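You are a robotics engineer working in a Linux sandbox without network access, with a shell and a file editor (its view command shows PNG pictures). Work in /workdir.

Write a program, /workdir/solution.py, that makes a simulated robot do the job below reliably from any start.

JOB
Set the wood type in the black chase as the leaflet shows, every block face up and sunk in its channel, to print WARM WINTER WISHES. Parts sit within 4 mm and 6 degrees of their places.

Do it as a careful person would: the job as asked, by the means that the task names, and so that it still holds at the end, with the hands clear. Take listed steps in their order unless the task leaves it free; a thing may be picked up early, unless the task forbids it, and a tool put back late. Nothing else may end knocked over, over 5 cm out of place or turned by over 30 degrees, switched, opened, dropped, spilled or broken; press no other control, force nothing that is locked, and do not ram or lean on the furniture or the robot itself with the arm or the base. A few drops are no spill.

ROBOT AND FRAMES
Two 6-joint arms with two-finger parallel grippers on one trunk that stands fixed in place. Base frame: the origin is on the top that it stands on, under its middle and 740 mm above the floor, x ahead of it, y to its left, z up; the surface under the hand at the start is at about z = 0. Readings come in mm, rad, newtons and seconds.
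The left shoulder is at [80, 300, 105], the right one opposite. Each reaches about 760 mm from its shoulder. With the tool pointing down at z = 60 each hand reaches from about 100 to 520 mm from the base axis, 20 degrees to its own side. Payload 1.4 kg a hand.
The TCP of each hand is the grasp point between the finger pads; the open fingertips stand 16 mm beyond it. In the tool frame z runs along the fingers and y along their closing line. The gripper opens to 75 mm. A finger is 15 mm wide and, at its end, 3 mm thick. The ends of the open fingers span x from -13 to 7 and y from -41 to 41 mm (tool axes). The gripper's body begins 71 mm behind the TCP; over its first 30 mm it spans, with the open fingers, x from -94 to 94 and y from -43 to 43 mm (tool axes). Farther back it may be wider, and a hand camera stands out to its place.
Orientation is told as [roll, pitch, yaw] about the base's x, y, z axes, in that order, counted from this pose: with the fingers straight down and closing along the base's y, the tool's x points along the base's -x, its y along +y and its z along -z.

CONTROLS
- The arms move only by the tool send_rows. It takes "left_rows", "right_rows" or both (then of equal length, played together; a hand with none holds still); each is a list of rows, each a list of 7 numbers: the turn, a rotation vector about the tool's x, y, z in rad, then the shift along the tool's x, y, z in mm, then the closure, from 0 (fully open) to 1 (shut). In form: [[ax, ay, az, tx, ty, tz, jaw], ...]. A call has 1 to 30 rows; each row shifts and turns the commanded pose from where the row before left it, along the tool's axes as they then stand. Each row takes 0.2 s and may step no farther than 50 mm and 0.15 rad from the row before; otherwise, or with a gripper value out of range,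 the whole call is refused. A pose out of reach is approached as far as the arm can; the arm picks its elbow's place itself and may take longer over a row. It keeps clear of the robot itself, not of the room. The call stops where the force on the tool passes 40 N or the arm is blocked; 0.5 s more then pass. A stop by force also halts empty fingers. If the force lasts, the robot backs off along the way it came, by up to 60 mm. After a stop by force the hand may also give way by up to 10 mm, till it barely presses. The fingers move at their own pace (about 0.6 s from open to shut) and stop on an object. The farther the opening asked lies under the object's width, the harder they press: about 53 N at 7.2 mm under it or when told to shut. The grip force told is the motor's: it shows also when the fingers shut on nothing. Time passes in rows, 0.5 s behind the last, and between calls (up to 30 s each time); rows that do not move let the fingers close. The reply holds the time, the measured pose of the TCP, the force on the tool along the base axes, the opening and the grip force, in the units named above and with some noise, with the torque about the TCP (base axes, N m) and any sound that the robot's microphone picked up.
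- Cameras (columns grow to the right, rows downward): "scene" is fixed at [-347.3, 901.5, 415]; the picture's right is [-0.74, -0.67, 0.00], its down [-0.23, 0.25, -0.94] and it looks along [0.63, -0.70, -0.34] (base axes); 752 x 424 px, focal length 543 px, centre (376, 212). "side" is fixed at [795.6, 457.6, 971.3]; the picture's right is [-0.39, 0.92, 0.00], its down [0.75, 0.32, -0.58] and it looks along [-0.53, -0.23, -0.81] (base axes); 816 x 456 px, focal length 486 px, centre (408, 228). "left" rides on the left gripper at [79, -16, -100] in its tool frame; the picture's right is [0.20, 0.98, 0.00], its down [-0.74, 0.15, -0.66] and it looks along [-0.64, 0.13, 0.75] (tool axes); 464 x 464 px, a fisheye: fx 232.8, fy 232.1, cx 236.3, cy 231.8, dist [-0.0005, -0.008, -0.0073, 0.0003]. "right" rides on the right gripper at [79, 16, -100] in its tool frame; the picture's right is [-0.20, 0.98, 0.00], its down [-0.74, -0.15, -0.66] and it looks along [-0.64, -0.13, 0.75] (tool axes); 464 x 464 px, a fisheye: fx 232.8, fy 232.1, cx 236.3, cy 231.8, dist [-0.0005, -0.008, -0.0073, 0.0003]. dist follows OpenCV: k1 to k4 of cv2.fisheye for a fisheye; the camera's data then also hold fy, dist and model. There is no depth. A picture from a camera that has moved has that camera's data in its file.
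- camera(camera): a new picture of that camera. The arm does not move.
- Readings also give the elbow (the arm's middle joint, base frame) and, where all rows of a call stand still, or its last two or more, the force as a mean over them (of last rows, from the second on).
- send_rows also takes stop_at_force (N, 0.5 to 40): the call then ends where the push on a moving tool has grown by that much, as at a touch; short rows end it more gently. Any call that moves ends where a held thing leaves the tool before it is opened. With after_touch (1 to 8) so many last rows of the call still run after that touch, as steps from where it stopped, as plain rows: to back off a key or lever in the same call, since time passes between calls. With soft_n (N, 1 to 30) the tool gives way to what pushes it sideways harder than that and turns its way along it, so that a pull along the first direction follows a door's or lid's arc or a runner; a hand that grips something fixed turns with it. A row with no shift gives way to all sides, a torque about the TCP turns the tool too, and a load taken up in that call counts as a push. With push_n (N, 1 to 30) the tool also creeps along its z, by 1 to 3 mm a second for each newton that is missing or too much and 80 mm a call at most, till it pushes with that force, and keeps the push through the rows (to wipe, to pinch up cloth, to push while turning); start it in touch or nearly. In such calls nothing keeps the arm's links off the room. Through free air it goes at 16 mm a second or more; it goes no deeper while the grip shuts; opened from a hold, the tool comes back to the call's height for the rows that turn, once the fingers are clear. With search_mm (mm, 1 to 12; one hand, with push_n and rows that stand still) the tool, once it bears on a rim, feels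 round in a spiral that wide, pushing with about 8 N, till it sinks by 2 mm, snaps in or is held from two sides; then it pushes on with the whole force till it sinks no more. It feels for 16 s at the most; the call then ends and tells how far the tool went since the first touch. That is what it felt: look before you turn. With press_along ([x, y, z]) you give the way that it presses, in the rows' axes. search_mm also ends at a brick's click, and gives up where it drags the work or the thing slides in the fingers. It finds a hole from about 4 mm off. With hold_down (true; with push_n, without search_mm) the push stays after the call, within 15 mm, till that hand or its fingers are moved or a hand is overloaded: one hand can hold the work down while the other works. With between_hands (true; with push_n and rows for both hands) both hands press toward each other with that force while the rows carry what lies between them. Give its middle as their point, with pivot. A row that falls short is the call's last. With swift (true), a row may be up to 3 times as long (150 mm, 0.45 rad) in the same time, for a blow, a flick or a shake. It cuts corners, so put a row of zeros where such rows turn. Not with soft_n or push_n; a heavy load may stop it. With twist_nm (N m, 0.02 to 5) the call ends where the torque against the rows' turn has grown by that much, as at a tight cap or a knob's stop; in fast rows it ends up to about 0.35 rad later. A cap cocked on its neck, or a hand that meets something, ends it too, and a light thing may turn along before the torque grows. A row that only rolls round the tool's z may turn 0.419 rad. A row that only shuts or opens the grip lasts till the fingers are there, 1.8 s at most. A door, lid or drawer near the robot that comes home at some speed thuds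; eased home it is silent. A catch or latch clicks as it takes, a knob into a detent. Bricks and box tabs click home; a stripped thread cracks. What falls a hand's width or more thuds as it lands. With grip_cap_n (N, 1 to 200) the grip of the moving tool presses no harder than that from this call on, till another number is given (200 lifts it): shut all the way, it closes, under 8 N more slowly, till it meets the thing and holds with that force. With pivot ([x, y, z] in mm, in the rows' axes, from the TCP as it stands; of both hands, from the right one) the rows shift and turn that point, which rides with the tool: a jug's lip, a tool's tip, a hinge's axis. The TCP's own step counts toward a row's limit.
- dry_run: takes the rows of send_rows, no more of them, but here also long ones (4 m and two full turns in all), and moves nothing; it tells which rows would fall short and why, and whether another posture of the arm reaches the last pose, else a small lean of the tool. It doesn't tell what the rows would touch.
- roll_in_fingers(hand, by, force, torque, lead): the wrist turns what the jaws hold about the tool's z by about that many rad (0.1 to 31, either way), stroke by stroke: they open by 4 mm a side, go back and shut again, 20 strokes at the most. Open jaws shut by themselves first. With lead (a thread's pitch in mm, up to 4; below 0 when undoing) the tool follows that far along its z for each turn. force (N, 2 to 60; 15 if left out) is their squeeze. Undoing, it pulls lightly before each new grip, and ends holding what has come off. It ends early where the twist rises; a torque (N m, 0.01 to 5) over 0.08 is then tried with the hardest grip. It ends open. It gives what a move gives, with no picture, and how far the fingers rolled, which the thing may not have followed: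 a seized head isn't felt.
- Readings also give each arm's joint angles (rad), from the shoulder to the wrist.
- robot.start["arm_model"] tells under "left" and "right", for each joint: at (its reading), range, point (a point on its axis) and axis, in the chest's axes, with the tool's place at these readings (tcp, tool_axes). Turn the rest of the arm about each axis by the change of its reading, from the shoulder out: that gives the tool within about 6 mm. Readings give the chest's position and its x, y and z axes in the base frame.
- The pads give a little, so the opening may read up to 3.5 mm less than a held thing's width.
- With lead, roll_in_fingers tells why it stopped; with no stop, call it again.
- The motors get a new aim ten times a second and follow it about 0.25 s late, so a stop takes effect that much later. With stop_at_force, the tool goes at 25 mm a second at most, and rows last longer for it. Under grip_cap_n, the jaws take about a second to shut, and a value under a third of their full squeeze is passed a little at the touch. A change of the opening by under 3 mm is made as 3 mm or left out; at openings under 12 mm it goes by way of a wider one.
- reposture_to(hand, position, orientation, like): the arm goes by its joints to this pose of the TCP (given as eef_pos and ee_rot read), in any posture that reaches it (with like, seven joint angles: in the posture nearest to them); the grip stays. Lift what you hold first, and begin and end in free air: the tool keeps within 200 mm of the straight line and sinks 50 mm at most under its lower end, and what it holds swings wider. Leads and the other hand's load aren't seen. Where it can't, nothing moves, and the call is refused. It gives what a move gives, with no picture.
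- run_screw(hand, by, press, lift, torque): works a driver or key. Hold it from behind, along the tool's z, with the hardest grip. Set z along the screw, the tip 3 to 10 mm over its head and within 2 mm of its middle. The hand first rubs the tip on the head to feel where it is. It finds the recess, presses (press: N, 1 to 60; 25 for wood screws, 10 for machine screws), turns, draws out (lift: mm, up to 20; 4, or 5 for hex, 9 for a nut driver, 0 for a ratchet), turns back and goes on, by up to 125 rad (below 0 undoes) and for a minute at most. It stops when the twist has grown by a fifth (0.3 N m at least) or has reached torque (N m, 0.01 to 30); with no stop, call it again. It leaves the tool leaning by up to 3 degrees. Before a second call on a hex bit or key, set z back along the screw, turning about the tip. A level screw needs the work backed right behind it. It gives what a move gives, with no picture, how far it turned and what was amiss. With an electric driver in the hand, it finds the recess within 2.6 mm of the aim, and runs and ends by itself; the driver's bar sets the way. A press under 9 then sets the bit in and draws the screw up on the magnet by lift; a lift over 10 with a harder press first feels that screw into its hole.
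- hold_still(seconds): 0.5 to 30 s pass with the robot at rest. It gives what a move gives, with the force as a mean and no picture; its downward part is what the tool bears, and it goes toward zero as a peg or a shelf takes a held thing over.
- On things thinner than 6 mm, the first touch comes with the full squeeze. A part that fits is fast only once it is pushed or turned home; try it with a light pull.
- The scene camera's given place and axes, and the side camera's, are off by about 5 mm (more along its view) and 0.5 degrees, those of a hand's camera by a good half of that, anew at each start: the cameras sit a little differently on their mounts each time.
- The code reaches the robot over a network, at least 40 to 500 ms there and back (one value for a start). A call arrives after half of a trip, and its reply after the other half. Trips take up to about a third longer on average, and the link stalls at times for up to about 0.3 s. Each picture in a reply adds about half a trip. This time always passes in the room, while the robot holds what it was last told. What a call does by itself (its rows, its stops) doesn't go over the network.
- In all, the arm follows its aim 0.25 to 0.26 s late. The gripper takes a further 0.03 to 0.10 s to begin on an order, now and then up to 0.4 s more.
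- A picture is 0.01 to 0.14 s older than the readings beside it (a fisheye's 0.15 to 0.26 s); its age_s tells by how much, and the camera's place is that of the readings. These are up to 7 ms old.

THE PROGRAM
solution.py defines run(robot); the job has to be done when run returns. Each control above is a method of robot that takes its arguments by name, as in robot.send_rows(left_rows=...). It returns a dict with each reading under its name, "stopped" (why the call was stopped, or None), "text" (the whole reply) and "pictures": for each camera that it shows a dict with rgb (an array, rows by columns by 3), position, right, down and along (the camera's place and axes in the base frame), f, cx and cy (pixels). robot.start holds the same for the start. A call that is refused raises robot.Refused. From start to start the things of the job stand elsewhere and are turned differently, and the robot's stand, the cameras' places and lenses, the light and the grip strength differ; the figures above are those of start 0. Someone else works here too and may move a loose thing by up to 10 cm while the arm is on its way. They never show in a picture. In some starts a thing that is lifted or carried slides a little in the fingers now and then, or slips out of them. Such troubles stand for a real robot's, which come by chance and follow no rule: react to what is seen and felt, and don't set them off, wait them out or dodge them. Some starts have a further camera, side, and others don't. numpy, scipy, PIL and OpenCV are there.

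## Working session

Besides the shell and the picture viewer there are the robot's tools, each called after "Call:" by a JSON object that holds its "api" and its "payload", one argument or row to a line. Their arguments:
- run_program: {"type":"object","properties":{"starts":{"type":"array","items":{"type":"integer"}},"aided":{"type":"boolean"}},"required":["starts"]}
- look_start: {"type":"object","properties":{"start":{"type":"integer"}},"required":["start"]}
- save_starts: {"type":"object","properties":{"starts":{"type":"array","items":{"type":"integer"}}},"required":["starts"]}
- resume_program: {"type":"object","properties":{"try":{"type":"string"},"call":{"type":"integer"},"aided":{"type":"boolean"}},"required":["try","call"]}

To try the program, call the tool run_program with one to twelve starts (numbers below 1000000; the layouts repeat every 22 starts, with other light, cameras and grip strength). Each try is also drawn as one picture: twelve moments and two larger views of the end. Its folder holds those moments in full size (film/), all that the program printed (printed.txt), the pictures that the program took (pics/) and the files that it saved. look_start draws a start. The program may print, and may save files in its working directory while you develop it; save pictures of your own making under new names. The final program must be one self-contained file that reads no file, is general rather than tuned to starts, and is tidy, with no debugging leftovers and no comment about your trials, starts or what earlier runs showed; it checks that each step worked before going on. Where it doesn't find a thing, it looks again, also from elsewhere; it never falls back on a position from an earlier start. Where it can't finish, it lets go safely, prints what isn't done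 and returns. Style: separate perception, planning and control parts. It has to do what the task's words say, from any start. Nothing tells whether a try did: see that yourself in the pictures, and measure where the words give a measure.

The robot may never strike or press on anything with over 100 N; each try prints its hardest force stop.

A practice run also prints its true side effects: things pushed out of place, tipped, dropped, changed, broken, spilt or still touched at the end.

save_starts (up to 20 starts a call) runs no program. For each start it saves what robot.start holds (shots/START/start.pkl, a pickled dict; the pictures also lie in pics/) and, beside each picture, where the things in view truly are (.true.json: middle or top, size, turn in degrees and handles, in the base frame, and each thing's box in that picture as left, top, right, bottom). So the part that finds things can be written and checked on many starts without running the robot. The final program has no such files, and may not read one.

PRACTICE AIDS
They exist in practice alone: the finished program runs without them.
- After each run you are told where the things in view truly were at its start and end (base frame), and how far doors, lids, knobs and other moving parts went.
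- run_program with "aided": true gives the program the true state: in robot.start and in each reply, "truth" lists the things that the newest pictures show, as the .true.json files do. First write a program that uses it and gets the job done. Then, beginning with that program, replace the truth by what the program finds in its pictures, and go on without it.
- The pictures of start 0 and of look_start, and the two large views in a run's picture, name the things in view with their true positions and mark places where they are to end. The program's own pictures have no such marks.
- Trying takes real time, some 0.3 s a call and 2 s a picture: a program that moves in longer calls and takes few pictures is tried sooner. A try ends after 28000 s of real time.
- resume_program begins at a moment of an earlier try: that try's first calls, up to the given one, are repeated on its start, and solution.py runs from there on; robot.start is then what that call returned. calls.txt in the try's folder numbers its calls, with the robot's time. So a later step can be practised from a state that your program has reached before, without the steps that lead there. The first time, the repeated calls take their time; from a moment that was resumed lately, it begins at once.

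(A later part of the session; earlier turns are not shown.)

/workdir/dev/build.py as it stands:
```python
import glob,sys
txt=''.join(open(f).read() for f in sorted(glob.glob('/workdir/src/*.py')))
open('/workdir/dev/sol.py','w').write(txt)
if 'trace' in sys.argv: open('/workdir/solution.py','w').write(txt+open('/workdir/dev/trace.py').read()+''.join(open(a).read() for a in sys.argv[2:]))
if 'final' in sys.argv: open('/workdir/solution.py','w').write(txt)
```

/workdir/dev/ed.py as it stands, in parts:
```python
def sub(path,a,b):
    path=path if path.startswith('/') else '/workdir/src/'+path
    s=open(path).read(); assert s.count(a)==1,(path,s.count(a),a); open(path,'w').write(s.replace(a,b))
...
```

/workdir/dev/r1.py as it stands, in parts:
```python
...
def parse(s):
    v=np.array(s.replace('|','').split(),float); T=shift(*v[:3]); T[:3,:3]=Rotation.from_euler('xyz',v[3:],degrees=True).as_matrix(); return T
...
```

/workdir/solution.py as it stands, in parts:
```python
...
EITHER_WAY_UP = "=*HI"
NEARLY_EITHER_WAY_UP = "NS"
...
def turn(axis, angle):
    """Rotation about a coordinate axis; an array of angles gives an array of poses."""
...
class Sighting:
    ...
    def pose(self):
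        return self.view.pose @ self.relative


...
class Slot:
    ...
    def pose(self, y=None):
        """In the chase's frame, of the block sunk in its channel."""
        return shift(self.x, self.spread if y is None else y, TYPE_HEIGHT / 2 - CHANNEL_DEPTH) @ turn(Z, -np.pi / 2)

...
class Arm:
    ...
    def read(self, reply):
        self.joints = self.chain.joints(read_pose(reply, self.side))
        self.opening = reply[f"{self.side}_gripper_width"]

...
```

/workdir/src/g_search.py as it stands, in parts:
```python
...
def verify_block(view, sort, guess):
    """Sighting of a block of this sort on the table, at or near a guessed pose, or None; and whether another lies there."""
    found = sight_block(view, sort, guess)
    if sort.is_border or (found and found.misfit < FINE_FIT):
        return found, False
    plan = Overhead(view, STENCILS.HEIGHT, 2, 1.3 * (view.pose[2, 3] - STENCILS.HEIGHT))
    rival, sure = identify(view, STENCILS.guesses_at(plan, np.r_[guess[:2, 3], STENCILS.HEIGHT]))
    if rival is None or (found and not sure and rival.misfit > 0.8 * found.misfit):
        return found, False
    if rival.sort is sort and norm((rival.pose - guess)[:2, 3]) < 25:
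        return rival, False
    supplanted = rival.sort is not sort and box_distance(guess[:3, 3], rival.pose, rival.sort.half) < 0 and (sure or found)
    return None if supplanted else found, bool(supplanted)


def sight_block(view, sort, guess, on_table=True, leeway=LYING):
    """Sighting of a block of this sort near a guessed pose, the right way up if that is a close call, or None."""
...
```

```bash
cd /workdir; sed -n 300,540p src/k_job.py
```

```text
        block.pose, block.fallen, transfer.hold = arm.tool @ inv(transfer.hold), True, None
        self.release(arm, transfer.grip)

    def hover(self, arm, tool, load=None):
        if not self.go_to(arm, arm.model.joints(raised(tool, load), nearest=True), load):
            raise Blocked("no free way leads there")

    # ---- Taking a block ----

    def locate(self, arm, block, grip):
        """Go over a block and measure it; False if it is not where it was."""
        bench, expected, model = self.bench, block.pose, arm.model
        camera = raised(expected @ grip.approach) @ model.mount
        top = carry(expected, [(0, 0, TYPE_HEIGHT / 2)])
        arm.set_opening(FULL_OPENING)
        view = None
        if not (well_seen(camera, model.lens, model.clear_of_hand(FULL_OPENING), top)[0]
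                and in_sight(camera, carry(expected, block.sort.corners), bench.furniture).mean() > 0.7):
            view = next(self.views_of(top, 1, [arm.side]), None)
        if view is None:
            self.hover(arm, expected @ grip.approach)
            view = arm.look()
        if bench.over_chase(top[0], 8):
            found = sight_loosely(view, block.sort, expected, IN_CHASE, SLIPS_IN_CHASE)
            block.pose = found.pose if found else expected
        else:
            found, _ = verify_block(view, block.sort, expected)
            block.pose = levelled(found.pose, found.pose[2, 3]) if found else expected
        if not found:
            bench.lose(block)
            self.planner.failures[arm.side, grip] += 0.3
        bench.study(view, found and block)
        return found and norm(to_step(inv(expected) @ block.pose) / (8, 8, 8, 0.2, 0.2, 0.12)) < 1

    def take_hold(self, arm, block, grip):
        """Lower the fingers round a block and shut them; gives the tool's pose in the block's frame."""
        reach = self.planner.reach_for(block, grip)
        if reach is None:
            raise Blocked("there is no room for the fingers")
        _, tool, opening = reach
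        poised, top = tool @ shift(z=-grip.back), carry(block.pose, block.sort.corners)[:, Z].max()
        if norm((arm.tool - poised)[:3, 3]) > 28 or block.fallen:
            self.hover(arm, shift(z=12) @ poised)
        arm.set_opening(opening)
        arm.glide(poised)
        if norm(arm.settle(poised, 3, 4, free=True)) > 5:
            raise Setback("the hand does not come to rest over the block")
        arm.glide(tool, touches=block.fallen or self.bench.over_chase(tool[:3, 3]))
        miss = arm.settle(tool, 2)
        if norm(miss[:2]) > 4 or miss[Z] > np.clip(top - lowest(tool) - 6.5, 2, 6):
            raise Setback("the fingers did not get down beside the block")
        arm.set_opening(0)
        misjudged = block.fallen and not felt_as(arm.opening, grip.width)
        self.bench.felt = {block.sort: arm.tool[:3, Y] * arm.opening} if misjudged else {}
        self.check_hold(arm, grip)
        return grip.hold @ shift(*(inv(block.pose @ grip.approach) @ arm.tool)[:3, 3] * (1, 0, 1))

    def pick_up(self, arm, transfer):
        transfer.hold = self.take_hold(arm, transfer.block, transfer.grip)
        arm.glide(raised(arm.tool, transfer.load), rest=0)
        self.check_hold(arm, transfer.grip)

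    @staticmethod
    def check_hold(arm, grip):
        if not felt_as(arm.opening, grip.width):
            raise Setback("the block is not in the fingers")

    def bring(self, arm, transfer):
        """Carry the block over its goal and measure how it sits in the fingers; gives the picture, and whether it could."""
        block = transfer.block
        self.hover(arm, transfer.goal @ transfer.hold, transfer.load)
        self.check_hold(arm, transfer.grip)
        view = arm.look()
        tool, axes = arm.model.tool(view.joints), np.s_[:] if transfer.grip.width == block.sort.depth else CROSSWISE
        expected = tool @ inv(transfer.hold)
        found = sight_loosely(replace(view, clear=arm.model.clear_of_hand(arm.opening, True)), block.sort, expected,
                              np.array(IN_HAND)[axes], np.array(SLIPS_IN_HAND)[:, axes])
        seen = found is not None and (found.misfit < GOOD_FIT or norm(to_step(inv(expected) @ found.pose)[3:]) < 0.15)
        if seen:
            transfer.hold = inv(halfway_in_depth(found, expected)) @ tool
        block.pose = tool @ inv(transfer.hold)
        return view, seen

    # ---- Putting it down ----

    def put_down(self, arm, transfer):
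        bench, block = self.bench, transfer.block
        self.planner.tried_spots.append(transfer.goal[:2, 3])
        if block.fallen:
            self.planner.failures[arm.side, transfer.grip] += 0.5
            self.hover(arm, transfer.goal @ transfer.hold, transfer.load)
            self.check_hold(arm, transfer.grip)
        else:
            bench.study(self.bring(arm, transfer)[0], block)
        outline = carry(transfer.goal, block.sort.edges)
        if any(box_distance(outline, *other.box).min() < 8 for other in bench.blocks if other is not block):
            raise Setback("the spot for the block is taken")
        tool, doubt = transfer.goal @ transfer.hold, 3 * block.fallen
        arm.glide(shift(z=3 + doubt) @ tool)
        arm.glide(shift(z=-0.5 - doubt) @ tool, touches=True)
        block.pose, transfer.hold = levelled(arm.tool @ inv(transfer.hold), TYPE_HEIGHT / 2), None
        self.release(arm, transfer.grip)
        if block.fallen:
            bench.lose(block)

    @staticmethod
    def release(arm, grip):
        arm.set_opening(grip.width + 12)
        drawn_back = arm.tool @ shift(z=-np.array([4, 12, 20]))
        if abs(arm.tool[2, Y]) > 0.7:  # the lower finger has to slide out from under the block without lifting it
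            drawn_back[:, 2, 3] = arm.tool[2, 3] - 1
        arm.move([*drawn_back, blend(drawn_back[-1], raised(drawn_back[-1]), 0.6), raised(drawn_back[-1])], rest=0, touches=True)
        arm.set_opening(FULL_OPENING)

    def insert(self, arm, transfer):
        bench, slot, block = self.bench, transfer.slot, transfer.block
        turned = (inv(bench.chase.pose) @ transfer.goal)[1, X] > 0
        for attempt in range(3):
            view, seen = self.bring(arm, transfer)
            if not seen:
                raise Setback("the block in the fingers cannot be made out")
            chase = bench.measure_chase(view, block)
            goal, transfer.goal = transfer.goal, bench.chase.pose @ slot.pose() @ turn(Z, np.pi * turned)
            costs = self.planner.entry_costs(arm.side, slot, turned, transfer.hold)
            if not np.isfinite(costs).any():
                raise Setback("the block cannot be set as it is held")
            if norm((goal - transfer.goal)[:3, 3]) > 10:
                continue
            wall = WALLS[costs.argmin() if attempt != 1 or np.isinf(costs).any() else 1 - costs.argmin()]
            beside = -slot.channel_end
            if slot.before:
                beside = (inv(bench.chase.pose) @ slot.before.block.pose)[1, 3] + slot.before.sort.half[X]
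            over, down, enter, close_up = (
                raised(np.array([chase @ entry_pose(slot, turned, wall, *move) @ transfer.hold for move in moves]),
                       height=chase[2, 3] + 1, opening=arm.opening + 6) for moves in entry_moves(slot, beside))
            arm.move(over)
            arm.settle(over[-1], 2, free=True)
            arm.move(down, touches=True)
            if arm.miss(down[-1], 4.5)[Z] < 4.5:
                arm.move(enter, touches=True)
                depth = chase[2, 3] - lowest(enter[-1], transfer.load)
                if arm.miss(enter[-1], 0.55 * depth)[Z] < 0.55 * depth:
                    arm.move(close_up, touches=True)
                    place = inv(chase) @ arm.tool @ inv(transfer.hold)
                    block.pose = bench.chase.pose @ slot.pose(max(place[1, 3], slot.packed)) @ turn(Z, np.pi * turned)
                    transfer.hold = None
                    return self.release(arm, transfer.grip)
            arm.glide(raised(arm.tool, transfer.load), touches=True)
        raise Jammed("the block does not go in")

    # ---- Checking and finishing ----

    def inspect(self, slot, block):
        """Look whether the block sits in its slot; if it does not seem to, look from elsewhere too."""
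        bench, seen = self.bench, False
        for view in self.views_of(block.pose[None, :3, 3], 2, from_here=True):
            if bench.measure_in_chase(view, block, bench.measure_chase(view)):
                if slot.holds(inv(bench.chase.pose) @ block.pose):
                    slot.block = block
                    return bench.seat(slot)
                if seen:
                    break
                seen = True
        if not seen:
            bench.lose(block)
        raise Setback("the block does not sit in its place")

    def reinspect(self, slot):
        block, slot.block = slot.block, None
        with suppress(Setback):
            self.inspect(slot, block)

    def justify(self, line):
        """Share out a line's slack: slide its second half to the far end."""
        slot = line[len(line) // 2]
        for _, side, grip in [option for option in self.planner.pick_options(slot.block) if option[2].sets][:3]:
            try:
                arm = self.call_on(side)
                self.hover(arm, slot.block.pose @ grip.approach)
                view = arm.look()
                self.bench.measure_in_chase(view, slot.block, self.bench.measure_chase(view))
                self.bench.seat(slot)
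                self.take_hold(arm, slot.block, grip)
                start, along = arm.tool, self.bench.chase.pose[:3, Y]
                pushes = slot.slack + np.array([-2, 0, OVERREACH, OVERREACH, 1])
                arm.move([shift(*along * push) @ start for push in pushes], touches=True)
                self.release(arm, grip)
                for other in line[len(line) // 2:]:
                    self.bench.seat(other, other.packed + other.slack)
                return
            except Setback as setback:
                print(f"Spacing the line: {setback}; trying again")
                self.recover(None)

    def proof(self):
        """Look over the whole form; a block that does not sit right is to be set anew, with the rest of its line."""
        bench, unproven = self.bench, list(self.bench.slots)
        for slot in bench.slots:
            if slot in unproven:
                line = [other.block.pose[:3, 3] for other in unproven if other.x == slot.x]
                for view in self.views_of(np.array(line[:3]), 3):
                    chase = bench.measure_chase(view)
                    for other in unproven[:]:
                        top = carry(other.block.pose, [(0, 0, TYPE_HEIGHT / 2)])
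                        if (well_seen(view.pose, view.lens, view.clear, top, 1.15)[0]
                                and bench.measure_in_chase(view, other.block, chase)
                                and other.holds(inv(bench.chase.pose) @ other.block.pose, 1.7)):
                            bench.seat(other)
                            unproven.remove(other)
                    if slot not in unproven:
                        break
        for slot in bench.slots:
            if slot in unproven or (slot.before and slot.before.block is None):
                slot.block = None
        return not unproven

    def stand_clear(self):
        with suppress(Setback):
            self.rest(self.arms[self.active])


def run(robot):
    compositor = Compositor(robot)
    try:
        compositor.begin()
        compositor.set_form()
        print("The form is set.")
    except Setback as setback:
        slots = compositor.bench.slots if compositor.bench else []
        print(f"Not done: {setback}. Still open: {', '.join(slot.name for slot in slots if not slot.block) or 'all'}.")
    if compositor.planner:
        compositor.stand_clear()
```

```bash
cd /workdir; cat src/d_fit.py; cat dev/ed.py
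```

```text
# ======================================================================================
# Perception
# ======================================================================================

class Lens:
    """The fisheye of a hand camera."""

    def __init__(self, picture):
        self.focal = np.array([picture["f"], picture["fy"]])
        self.centre = np.array([picture["cx"], picture["cy"]])
        self.distortion = np.r_[np.asarray(picture["dist"])[::-1], 1.0]
        self.size = np.array(picture["rgb"].shape[1::-1])
        offsets = (np.stack(np.meshgrid(*map(np.arange, self.size)), -1) - self.centre) / self.focal
        angle = radius = norm(offsets, axis=-1, keepdims=True) + 1e-9
        for _ in range(5):
            angle = radius / np.polyval(self.distortion, angle ** 2)
        self.rays = np.concatenate([offsets * np.sin(angle) / radius, np.cos(angle)], -1)

    def project(self, points):
        radius = np.hypot(points[..., :1], points[..., 1:2]) + 1e-9
        angle = np.minimum(np.arctan2(radius, points[..., 2:]), 1.6)
        return points[..., :2] * (angle * np.polyval(self.distortion, angle ** 2) / radius) * self.focal + self.centre


@dataclass(eq=False)
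class View:
    """A picture of a hand camera."""
    side: str
    lens: Lens
    image: np.ndarray
    clear: np.ndarray  # 1 where the picture shows the room, 0 where it shows the hand
    joints: np.ndarray  # as read
    pose: np.ndarray  # of the camera, as well as it is known

    def pixels(self, points):
        return self.lens.project((points - self.pose[:3, 3]) @ self.pose[:3, :3])

    def shows(self, points):
        return sample(self.clear, self.pixels(points)) > 0.99


def sample(image, pixels, interpolation=cv2.INTER_LINEAR):
    """The image's values at these pixels; 0 outside it."""
    flat = np.float32(pixels).reshape(-1, 2)
    padded = np.pad(flat, ((0, 256 - len(flat) % 256), (0, 0))).reshape(-1, 256, 2)
    values = cv2.remap(image, padded, None, interpolation).reshape((-1,) + image.shape[2:])
    return values[:len(flat)].reshape(pixels.shape[:-1] + image.shape[2:])


def blur(image, sigma):
    return cv2.GaussianBlur(image, (0, 0), sigma) if sigma else image


# ---- Blocks: draw the block as the camera would see it, compare, and adjust its pose ----

BACKDROP, END, FLANK, UNDERSIDE, SHOULDER, WALL, FACE = range(7)
FINE = 4  # drawing is done this much finer than the picture
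SOFTNESS = 0.7  # of the pictures, in pixels
SHADOW_WIDTH = {True: 10.0, False: 4.0}  # of the soft edges of shadows in mm, on the table and under the hand
CAREFUL = (2.5, 2.5, 1.5, 1.5, 1.5, 0.7, 0.7, 0.7, 0, 0, 0)  # added blur, round by round


class Sort:
    """One kind of block. Its frame: origin in the middle, x along the line, y to the letter's head, z face up."""

    def __init__(self, name):
        self.name = name
        self.width, ink, outlines = TYPE_CASE[name]
        self.is_border = name == "="
        self.depth = BORDER_DEPTH if self.is_border else LINE_DEPTH
        self.half = np.array([self.width, self.depth, TYPE_HEIGHT]) / 2
        self.outlines = [np.reshape(outline, (-1, 2)) for outline in outlines]
        self.glyph = [spaced(np.insert(outline, 2, self.half[Z], 1), 9, closed=True) for outline in self.outlines]
        foot = self.half * [(1, 1, -1), (-1, 1, -1), (-1, -1, -1), (1, -1, -1)]
        top = foot + (0, 0, TYPE_HEIGHT - RELIEF)
        self.corners = np.vstack([foot, foot * (1, 1, -1)])
        faces = [(UNDERSIDE, (0, 0, -1), foot), (SHOULDER, (0, 0, 1), top)]
        for i, normal in enumerate([(0, 1, 0), (-1, 0, 0), (0, -1, 0), (1, 0, 0)]):
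            faces.append((END if i % 2 else FLANK, normal, [top[i], top[i - 3], foot[i - 3], foot[i]]))
        self.faces = [(part, np.array(normal), spaced(corners, 9, closed=True)) for part, normal, corners in faces]
        self.colours = np.array([TABLE_GREY, SHADED_WOOD, SHADED_WOOD, PALE_WOOD, PALE_WOOD, SHADED_WOOD, ink])
        self.ink = cv2.fillPoly(np.zeros(np.int32(self.half[1::-1] * 2 * FINE), np.float32),
                                [np.int32((outline + self.half[:2]) * FINE) for outline in self.outlines], 1)
        self.edges = np.vstack([spaced(loop, 12, closed=True) for loop in (self.corners[:4], self.corners[4:])])
        self.skin, self.skin_normals, self.skin_shares = box_skin(self.half - (0, 0, 0.5))

    def inked(self, points):
        return sample(self.ink, (points + self.half)[:, :2] * FINE) > 0.5

    def draw(self, lens, pose, corner, size):
        """How much of each pixel of a window each part of the block covers; the pose is in the camera's frame."""
        def trace(points):
            return np.int32(np.round(((lens.project(carry(pose, points)) - corner + 0.5) * FINE - 0.5) * 8))

        eye = inv(pose)[:3, 3]
        parts = np.zeros(size[::-1] * FINE, np.uint8)
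        for part, normal, outline in self.faces:
            if normal @ (eye - outline[0]) > 0:
                cv2.fillPoly(parts, [trace(outline)], part, shift=3)
        if eye[Z] > self.half[Z]:
            ends = [(trace(outline - (0, 0, RELIEF)), trace(outline)) for outline in self.glyph]
            for level in (0, 0.25, 0.5, 0.75, 1):
                layer = [np.int32(low + (high - low) * level) for low, high in ends]
                cv2.fillPoly(parts, layer, FACE if level == 1 else WALL, shift=3)
        cover = [cv2.resize(cv2.compare(parts, part, cv2.CMP_EQ), tuple(size), interpolation=cv2.INTER_AREA)
                 for part in range(len(self.colours))]
        return np.dstack(cover) / np.float32(255)


SORTS = {name: Sort(name) for name in TYPE_CASE}


@dataclass
class Sighting:
    """A thing's pose in the frame of a camera."""
    view: View
    relative: np.ndarray
    covariance: np.ndarray  # of a step in the thing's frame
    misfit: float
    sort: Sort = None
    share: float = 1.0  # how much of the thing the picture shows

    @property
    def pose(self):
        return self.view.pose @ self.relative


def compare_block(view, sort, relative, softening, on_table):
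    """The block as drawn, in the colours and shade that fit best, and its difference from the picture.

    Off the table only its top is drawn, among whatever colours the picture shows round that.
    """
    outline = view.lens.project(carry(relative, np.vstack([face[2] for face in sort.faces])))
    margin = 4 + 2 * softening if on_table else 7 + 3 * softening
    corner = np.clip(outline.min(0) - margin, 0, view.lens.size).astype(int)
    size = np.clip(outline.max(0) + margin + 1, 0, view.lens.size).astype(int) - corner
    if size.min() < 8:
        return None
    window = np.s_[corner[1]:corner[1] + size[1], corner[0]:corner[0] + size[0]]
    cover = blur(sort.draw(view.lens, relative, corner, size), np.hypot(SOFTNESS, softening))
    image, clear = blur(view.image[window], softening), blur(view.clear[window], softening) > 0.9
    wanted, ground = cover[..., BACKDROP] < 0.98, 0
    if not on_table:
        around = cover[..., :SHOULDER].sum(-1, keepdims=True)
        outside = np.float32(around > 0.97) * clear[..., None]
        near = blur(outside, 1 + softening)
        ground = around * blur(image * outside, 1 + softening) / (near[..., None] + 1e-6)
        wanted, clear = around[..., 0] < 0.9, clear & ((around[..., 0] < 0.03) | (near > 0.005))
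        cover[..., :SHOULDER] = 0
    used, image = wanted & clear, image - ground
    if used.sum() < 60:
        return None
    weight, shade = np.float32(used), np.ones(used.shape + (1,), np.float32)
    reach = max(SHADOW_WIDTH[on_table] * view.lens.focal[0] / norm(relative[:3, 3]), 4 * softening)
    for _ in range(2):
        basis = (cover * shade)[used]
        weighted = basis.T * weight[used]
        colours = np.linalg.solve(weighted @ basis + 2 * np.eye(len(sort.colours)),
                                  weighted @ image[used] + 2 * sort.colours)
        flat = cover @ np.float32(colours)
        shade = ((blur(weight * (flat * image).sum(-1), reach) + 1e-3)
                 / (blur(weight * (flat * flat).sum(-1), reach) + 1e-3))[..., None]
        contrast = norm(colours[SHOULDER]) * 0.7
        difference = (flat * shade - image) / contrast
        weight = np.float32(used / (1 + (difference ** 2).sum(-1) / 0.15 ** 2))
    oddness = norm(chroma(colours) - chroma(sort.colours), axis=1)[[SHOULDER, FACE]].max()
    dullness = max(0.0, 0.7 * ink_contrast(sort.colours) - ink_contrast(colours))
    misfit = np.sqrt((difference[used] ** 2).sum(-1).mean()) + dullness + max(0.0, oddness - 0.12)
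    misfit += 0 if sort.is_border else 0.1 * greenness(colours[FACE])
    drawn = (flat * shade + ground) / contrast
    return drawn, difference, weight, view.lens.rays[window], misfit, used.sum() / wanted.sum()


def ink_contrast(colours):
    return norm(colours[SHOULDER] - colours[FACE]) / norm(colours[SHOULDER])


def chroma(colours):
    return colours / np.maximum(colours.sum(-1, keepdims=True), 1e-3)


def colour_cast(view):
    """A camera's tint, from the commonest colour below it, which is the table's grey."""
    colours = chroma(blur(view.image, 2)[(view.clear > 0.5) & (view.lens.rays @ view.pose[2, :3] < -0.6)])
    commonest = np.median(colours, 0)
    for reach in (0.03, 0.02, 0.01, 0.01):
        commonest = np.average(colours, 0, np.exp(-norm((colours - commonest) / reach, axis=1) ** 2) + 1e-9)
    return commonest / chroma(np.array(TABLE_GREY))


def greenness(colours):
    """1 for the diamonds' green, 0 for wood, ink and table."""
    return np.clip((chroma(colours) @ (-1, 1, 0) - 0.03) / 0.045, 0, 1)


def fit_block(view, sort, guess, leeway, on_table=True, rounds=CAREFUL):
    """Sighting of a block near a guessed pose, from which it may differ by the leeway (a step in its own frame)."""
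    start = relative = inv(view.pose) @ guess
    prior = np.diag(1 / np.square(leeway))
    for softening in rounds:
        compared = compare_block(view, sort, relative, softening, on_table)
        if compared is None:
            return None
        drawn, difference, weight, rays, misfit, share = compared
        used = weight > 0
        eye, rays = inv(relative)[:3, 3], rays[used] @ relative[:3, :3]
        high = sort.half - (0, 0, RELIEF / 2)
        points = np.clip(eye + rays * box_crossing(eye, rays, -sort.half, high)[0][:, None], -sort.half, high)
        flow = pixel_flow(view.lens, relative, points)
        down, right = (slope[used][..., None] for slope in np.gradient(drawn, axis=(0, 1)))
        jacobian = -(right * flow[:, None, 0] + down * flow[:, None, 1]).reshape(-1, 6)
        weighted = jacobian.T * np.repeat(weight[used], 3) / 0.15 ** 2 / (3 + 8 * softening ** 2)
        information = weighted @ jacobian
        pull = weighted @ difference[used].ravel() + prior @ to_step(inv(start) @ relative)
        relative = relative @ to_pose(-np.linalg.solve(information + prior, pull))
    return Sighting(view, relative, inv(information + prior / 100), misfit, sort, share)


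def pixel_flow(lens, relative, points):
    """How the pixels of a thing's points move with a step of the thing: an array of points x 2 x 6."""
    seen = carry(relative, points)
    pixels = lens.project(seen)
    flow = np.stack([(lens.project(seen + 0.01 * axis) - pixels) / 0.01 for axis in relative[:3, :3].T], -1)
    return np.concatenate([flow, np.cross(points[:, None], flow)], -1)

def sub(path,a,b):
    path=path if path.startswith('/') else '/workdir/src/'+path
    s=open(path).read(); assert s.count(a)==1,(path,s.count(a),a); open(path,'w').write(s.replace(a,b))
def between(path,a,b,new):
    path='/workdir/src/'+path
    s=open(path).read(); i=s.index(a); j=s.index(b,i) if b else len(s); open(path,'w').write(s[:i]+new+s[j:])
```

```bash
cd /workdir; sed -n 270,490p src/i_plan.py
```

```text
            return leg(0, 1)
        stations = np.vstack([self.stations[side], self.sidesteps(side, start), self.sidesteps(side, end)])
        stops = np.vstack([stops, stations[self.clearance(side, stations, load, False) > 2 * self.MARGIN]])
        lengths = cdist(*[stops * (1, 1, 1, 1, 1, 0.4)] * 2) + 0.1
        queue, reached = [(0, 0, (0,))], {}
        while queue and 1 not in reached:
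            _, length, way = heappop(queue)
            last = way[-1]
            if last not in reached and (last == 0 or leg(*way[-2:]) is not None):
                reached[last] = way
                for stop in {1, *np.argsort(lengths[last])[:25 if last else 150]} - reached.keys():
                    onward = length + lengths[last, stop]
                    heappush(queue, (onward + 1.5 * lengths[stop, 1], onward, (*way, stop)))
        legs, way = [], reached.get(1, ())
        while len(way) > 1:
            farthest = next(i for i in range(len(way) - 1, 0, -1) if leg(way[0], way[i]) is not None)
            legs.append(leg(way[0], way[farthest]))
            way = way[farthest:]
        return np.vstack(legs) if legs else None

    def rests(self, side):
        """Postures in which an arm is out of the other's way, the best first."""
        stations, model = self.parking[side], self.models[side]
        gap = self.bodies[side].clearance(stations, self.bench.furniture)
        centres, _ = self.bodies[side].balls(stations)
        inward = (-centres[..., Y] * model.chain.side).max(-1)
        reach = norm(model.tool(stations)[:, :2, 3] - model.chain.root[:2], axis=1)
        cost = np.maximum(inward, -280) / 40 + reach / 100 + 0.5 * np.abs(stations[:, [0, 5]]).sum(1)
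        return stations[gap > 22][np.argsort(cost[gap > 22])]

    # ---- Where to look from ----

    def prospects(self, side, points, slant=STEEP):
        """The free lookouts of an arm, and which of the points each shows well."""
        model, lookouts = self.models[side], self.lookouts[side]
        lookouts = lookouts[self.clearance(side, lookouts) > 3 * self.MARGIN]
        clear = model.clear_of_hand(FULL_OPENING)
        return lookouts, well_seen(model.camera(lookouts), model.lens, clear, points, slant, self.bench.furniture)

    # ---- Grips and transfers ----

    def reach_for(self, block, grip):
        """Cost, pose (kept off the chase) and opening with which the fingers go round a block; None if they have no room."""
        tool, site = block.pose @ grip.approach, block.pose @ grip.site
        boxes = [other.box for other in self.bench.blocks
                 if other is not block and box_distance(tool[:3, 3], *other.box) < 90]
        reaches = []
        for spare in (18, 12, 8):
            shut, points = (carry(tool, finger_outline(opening)) for opening in (grip.width, grip.span + spare))
            floor = np.maximum(self.bench.floor(shut), self.bench.floor(points)) + (-0.5 if block.fallen else 1.5)
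            lift = (np.maximum(floor, 2) - points[:, Z]).max(initial=0)
            tips = carry(inv(site), shut + (0, 0, lift))[:, Z].reshape(2, -1).min(1)
            depth = block.sort.half @ np.abs(grip.site[:3, Z]) - tips.max()
            if depth > 3 and all(box_distance(points + (0, 0, lift), *box).min() > 2 for box in boxes):
                reaches.append(((18 - spare) / 10 + lift / 3, shift(z=lift) @ tool, min(grip.span + spare, FULL_OPENING)))
        return min(reaches, key=lambda reach: reach[0], default=None)

    def site_costs(self, side, tools):
        """Cost of going down to these poses of the tool and up again."""
        return self.posture_cost(side, np.stack([tools, shift(z=CARRY_HEIGHT) @ tools])).max(0)

    def rolling_costs(self, side, block, tools):
        """Likewise for a leaning hand, which comes down lower than the blocks stand."""
        boxes = [other.box for other in self.bench.blocks if other is not block] + [self.bench.chase_box]
        joints = self.models[side].joints(np.stack([tools, tools @ shift(z=-25)]))
        cost = self.site_costs(side, shift(z=TYPE_HEIGHT + 10) @ tools) + strain(self.models[side], joints).max(0)
        able = np.isfinite(cost)
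        gap = self.bodies[side].clearance(joints[:, able], boxes + self.bench.furniture, floor=-3).min(0)
        cost[able] += np.where(gap > 6, np.clip(1 - gap / 15, 0, 1) * 2, np.inf)
        return cost

    def pick_options(self, block):
        """Cost, side and grip of the best ways to take a block."""
        options = []
        for grips in grips_on(block):
            for side in self.models:
                costs = self.site_costs(side, block.pose @ np.array([grip.approach for grip in grips]))
                costs += [grip.cost + 3 * self.failures[side, grip] for grip in grips]
                for i in np.argsort(costs)[:min(30, np.isfinite(costs).sum())]:
                    reach = self.reach_for(block, grips[i])
                    options += [(costs[i] + reach[0], side, grips[i])] if reach else []
            if any(cost < 6 for cost, _, _ in options):
                break
        return sorted(options, key=lambda option: option[0])

    def entry_costs(self, side, slot, turned, hold):
        """Cost of entering a slot with the block tilted toward either wall."""
        poses = [[entry_pose(slot, turned, wall, 0, slot.spread, foot, ENTRY_TILT[slot.sort.is_border], 0)
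                  for foot in (-4, 15)] for wall in WALLS]
        return self.posture_cost(side, self.bench.chase.pose @ np.array(poses) @ hold).max(1)

    def set_options(self, slot):
        """Cost, side, grip and the block's pose of each way to fill a slot."""
        options = []
        turns = (False, True) if slot.sort.name in EITHER_WAY_UP else (False,)
        for side, grip, turned in product(self.models, grips_for(slot.sort, 0)[0], turns):
            pose = self.bench.chase.pose @ slot.pose() @ turn(Z, np.pi * turned)
            cost = self.site_costs(side, pose @ grip.hold) if grip.sets else np.inf
            if np.isfinite(cost):
                cost += self.entry_costs(side, slot, turned, grip.hold).min() / 2 + grip.cost
                options += [(cost, side, grip, pose)] if np.isfinite(cost) else []
        return sorted(options, key=lambda option: option[0])

    def free_spots(self, block):
        """Poses on the bare table with room round them for this block and the fingers, and their costs."""
        bench, sort = self.bench, block.sort
        known = bench.bare | (box_distance(bench.cells, *block.box) < 25)
        poses = (shift(*bench.cells[known, :2].T, TYPE_HEIGHT / 2)[:, None] @ turn(Z, np.radians(np.arange(0, 360, 15))))
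        poses = poses.reshape(-1, 4, 4)
        spine = carry(poses, spaced(np.outer((-1, 1), (max(sort.half[X] - 15, 1), 0, 0)), 20))
        boxes = [other.box for other in bench.blocks if other is not block] + [bench.chase_box] + bench.furniture
        room = np.min([box_distance(spine, *box).min(-1) for box in boxes], 0) - sort.half[Y]
        unknown = cKDTree(bench.cells[~known, :2]).query(spine[..., :2])[0].min(-1)
        good = (room > 20) & (unknown > Bench.CELL * 0.7) & (spine[..., X].min(-1) > 60)
        tried = (cdist(poses[good, :2, 3], np.reshape(self.tried_spots, (-1, 2))) < 70).sum(1)
        remoteness = norm((poses[good] - bench.chase.pose)[:, :2, 3], axis=1) / 400
        return poses[good], (np.clip(1 - room[good] / 45, 0, 1) + tried) * 2 + remoteness

    def regrip(self, block, picks, sets):
        """The best transfer to a spot from which the block can be taken for its slot, or None."""
        spots, spot_costs = self.free_spots(block)
        best = None
        for (pick_cost, side, grip), (set_cost, next_side, next_grip, _) in product(picks, sets):
            base = pick_cost + set_cost + 3 + 0.5 * (side != next_side)
            rough = spot_costs + self.least_cost(side, spots @ grip.hold) + self.least_cost(next_side, spots @ next_grip.hold)
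            order = np.argsort(rough)[:300]
            order = order[base + rough[order] < (best.cost if best else np.inf)]
            if len(order):
                costs = (base + spot_costs[order] + self.site_costs(side, spots[order] @ grip.hold)
                         + self.site_costs(next_side, spots[order] @ next_grip.hold))
                if costs.min() < (best.cost if best else np.inf):
                    best = Transfer(block, side, grip, spots[order[costs.argmin()]], costs.min())
        return best

    def aside(self, block, picks):
        """The best transfer of a block to a handy spot near it, rolled on toward face up if need be, or None."""
        spots, spot_costs = self.free_spots(block)
        again = spots @ turn(Z, np.array([[0], [np.pi]])) @ grips_for(block.sort, 0)[0][0].hold
        rough = (spot_costs + norm((spots - block.pose)[:, :2, 3], axis=1) / 500
                 + 2 * np.min([self.least_cost(side, again).min(0) for side in OTHER], 0))
        best = None
        ways = [(pick_cost + roll_cost, side, grip, roll)
                for pick_cost, side, grip in picks for roll, roll_cost in rolls_for(block.sort, grip)]
        for base, side, grip, roll in sorted(ways, key=lambda way: way[0])[:50]:
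            lying = roll @ inv(grip.site)
            goals = spots @ shift(z=-TYPE_HEIGHT / 2 - carry(lying, block.sort.corners)[:, Z].min()) @ lying
            bound = base + rough + self.least_cost(side, goals @ grip.hold)
            order = np.argsort(bound)[:min(800, (bound < (best.cost if best else np.inf)).sum())]
            if len(order):
                tools = goals[order] @ grip.hold
                costs = self.rolling_costs(side, block, tools) if roll[2, Z] < 1 else self.site_costs(side, tools)
                costs += base + rough[order]
                if costs.min() < (best.cost if best else np.inf):
                    best = Transfer(block, side, grip, goals[order[costs.argmin()]], costs.min())
        return best

    def next_transfer(self, slot):
        """The first transfer of the best way to fill a slot with one of the known blocks, or None."""
        sets, transfers, strays = self.set_options(slot), [], self.bench.strays
        if strays and (len(strays) > 1 or strays[0].fallen or strays[0].sort is not slot.sort):
            strays = sorted(strays[::-1], key=lambda block: self.failures[block.sort])
            return next(filter(None, (self.aside(block, self.pick_options(block)) for block in strays)), None)
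        for block in strays or self.bench.loose:
            if block.sure and block.sort is slot.sort:
                picks = self.pick_options(block)
                direct = [Transfer(block, side, grip, pose, pick_cost + set_cost, slot)
                          for (pick_cost, side, grip), (set_cost, set_side, set_grip, pose) in product(picks, sets)
                          if side == set_side and grip is set_grip]
                if min((transfer.cost for transfer in direct), default=np.inf) > 4:
                    direct.append(self.regrip(block, best_of_each_side(picks), best_of_each_side(sets)))
                transfers += filter(None, direct)
        return min(transfers, key=lambda transfer: transfer.cost, default=None)


def best_of_each_side(options, count=3):
    return [option for side in OTHER for option in [option for option in options if option[1] == side][:count]]


def entry_pose(slot, turned, wall, across, along, foot, tilt, pitch):
    """A block's pose in the chase's frame on its way into a channel.

    It is tilted toward one wall (+1 or -1, along x) and pitched toward the -y end. Its lowest corner lies so far
    across, toward that wall, from where it is to end, and so high above the chase's top.
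    """
    half = slot.sort.half
    return (shift(slot.x + wall * (half[Y] + across), along - half[X], foot) @ turn(X, pitch) @ turn(Y, wall * tilt)
            @ shift(-wall * half[Y], half[X], half[Z]) @ turn(Z, np.pi * turned - np.pi / 2))


def entry_moves(slot, beside):
    """The ways over the channel, down to it, into it and along it, as across, along, foot, tilt, pitch.

    The free stretch of the channel begins at beside. The block dips its lower edge into the channel, slides to the
    wall and straightens along it, so that it finds its way although the arm is less exact than the channel's play.
    A block that fills its channel first feels for the -y end, or for its neighbour there, and then eases off. One
    that is narrower than the fingers stops short of its neighbour, and is pushed up to it by the next.
    """
    tilt, start, snug = ENTRY_TILT[slot.sort.is_border], beside + slot.sort.half[X] + BERTH, slot.packed - OVERREACH
    pitch, along = 0.04 * slot.sort.is_border, snug + 1.5 if slot.closes_line else start
    eased = slot.packed + slot.slack / 3
    over = [(-4, start, 22, tilt / 2, pitch), (-4, start, 17, tilt, pitch), (-4, start, 15, tilt, pitch)]
    down = [(-4, start, foot, tilt, pitch) for foot in (9, 4, 2)]
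    dip = [(-4, start, foot, tilt, pitch) for foot in (-2, -5, -5) if slot.sort.is_border]
    foot = -5 if slot.sort.is_border else 2
    dip += [(-4, y, foot, tilt, pitch) for y in np.r_[np.linspace(start, along, 4)[1:], along] if slot.closes_line]
    dip.append((-4, along, min(foot, -2), tilt, pitch / 2))
    dip += [(-4, along, foot, tilt, 0) for foot in (-5, -6)]
    sink = [(across, eased if slot.closes_line else along, foot, tilt * part, 0) for across, foot, part in (
        (-4, -6, 1), (0, -6, 1), (3.5, -6, 1), (6.5, -6, 1), (6.5, -6, 1), (6.5, -6, 0.6), (4.5, -6, 0.3), (3.5, -6, 0),
        (2.5, -7.5, 0), (1.5, -8.5, 0), (0, -9, 0))]
    if slot.closes_line:
        ends = [slot.spread]
    elif slot.sort.width < 20:
        ends = [max(start - 3, slot.packed + 5)]
    else:
        ends = [*np.linspace(along, snug, 4)[1:], snug, slot.packed - 1]
    return over, down, dip + sink, [(0, end, -9, 0, 0) for end in ends]
```

```bash
cd /workdir/dev; cat > z16.py <<'EOF'
from ed import *
sub('g_search.py', '''< 25:
        return rival, False
''', '''< 25:
        if sort.name in EITHER_WAY_UP + NEARLY_EITHER_WAY_UP and rival.pose[:3, X] @ guess[:3, X] < 0:
            rival = sight_block(view, sort, rival.pose @ turn(Z, np.pi)) or rival
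        return rival, False
''')
EOF
python3 z16.py && python3 build.py trace x1.py && cat x1.py && python3 -c "import ast;ast.parse(open('/workdir/solution.py').read())"; cat ev.sh
```

```text
Compositor.TRIES=20
#!/bin/bash
# short story of the recoveries in a run
for d in /workdir/runs/$1*; do echo "== $(basename $d)"; grep "FALLEN\|DROPPED\|SETBACK\| SET \|PLAN.*regrip\|ANEW\|END\|STOP" $d/log.txt | grep -v sabotage | sed -E "s/^ *([0-9]+) +[0-9.]+ /\1:/; s/FALLEN \('(.)', '\([-0-9.]+ [-0-9.]+ ([-0-9]+)[.0-9]* \| ([-0-9]+)[.0-9]* ([-0-9]+)[.0-9]* .*/\1[z\2 \3,\4]/; s/FALLEN None.*/none/; s/[0-9]+:PLAN.*'(l|r)[a-z]*', 'regrip'.*'->', '\([^|]*\| ([-0-9]+)[.0-9]* ([-0-9]+)[.0-9]* .*/>\1(\2,\3)/; s/DROPPED (.).*/DROP\1/; s/SET (.{8}).*/SET \1/; s/SETBACK [<>a-zA-Z_.]*: (.{0,38}).*/!\1/; s/STOP.*//" | tr '\n' ' '; echo; done
```

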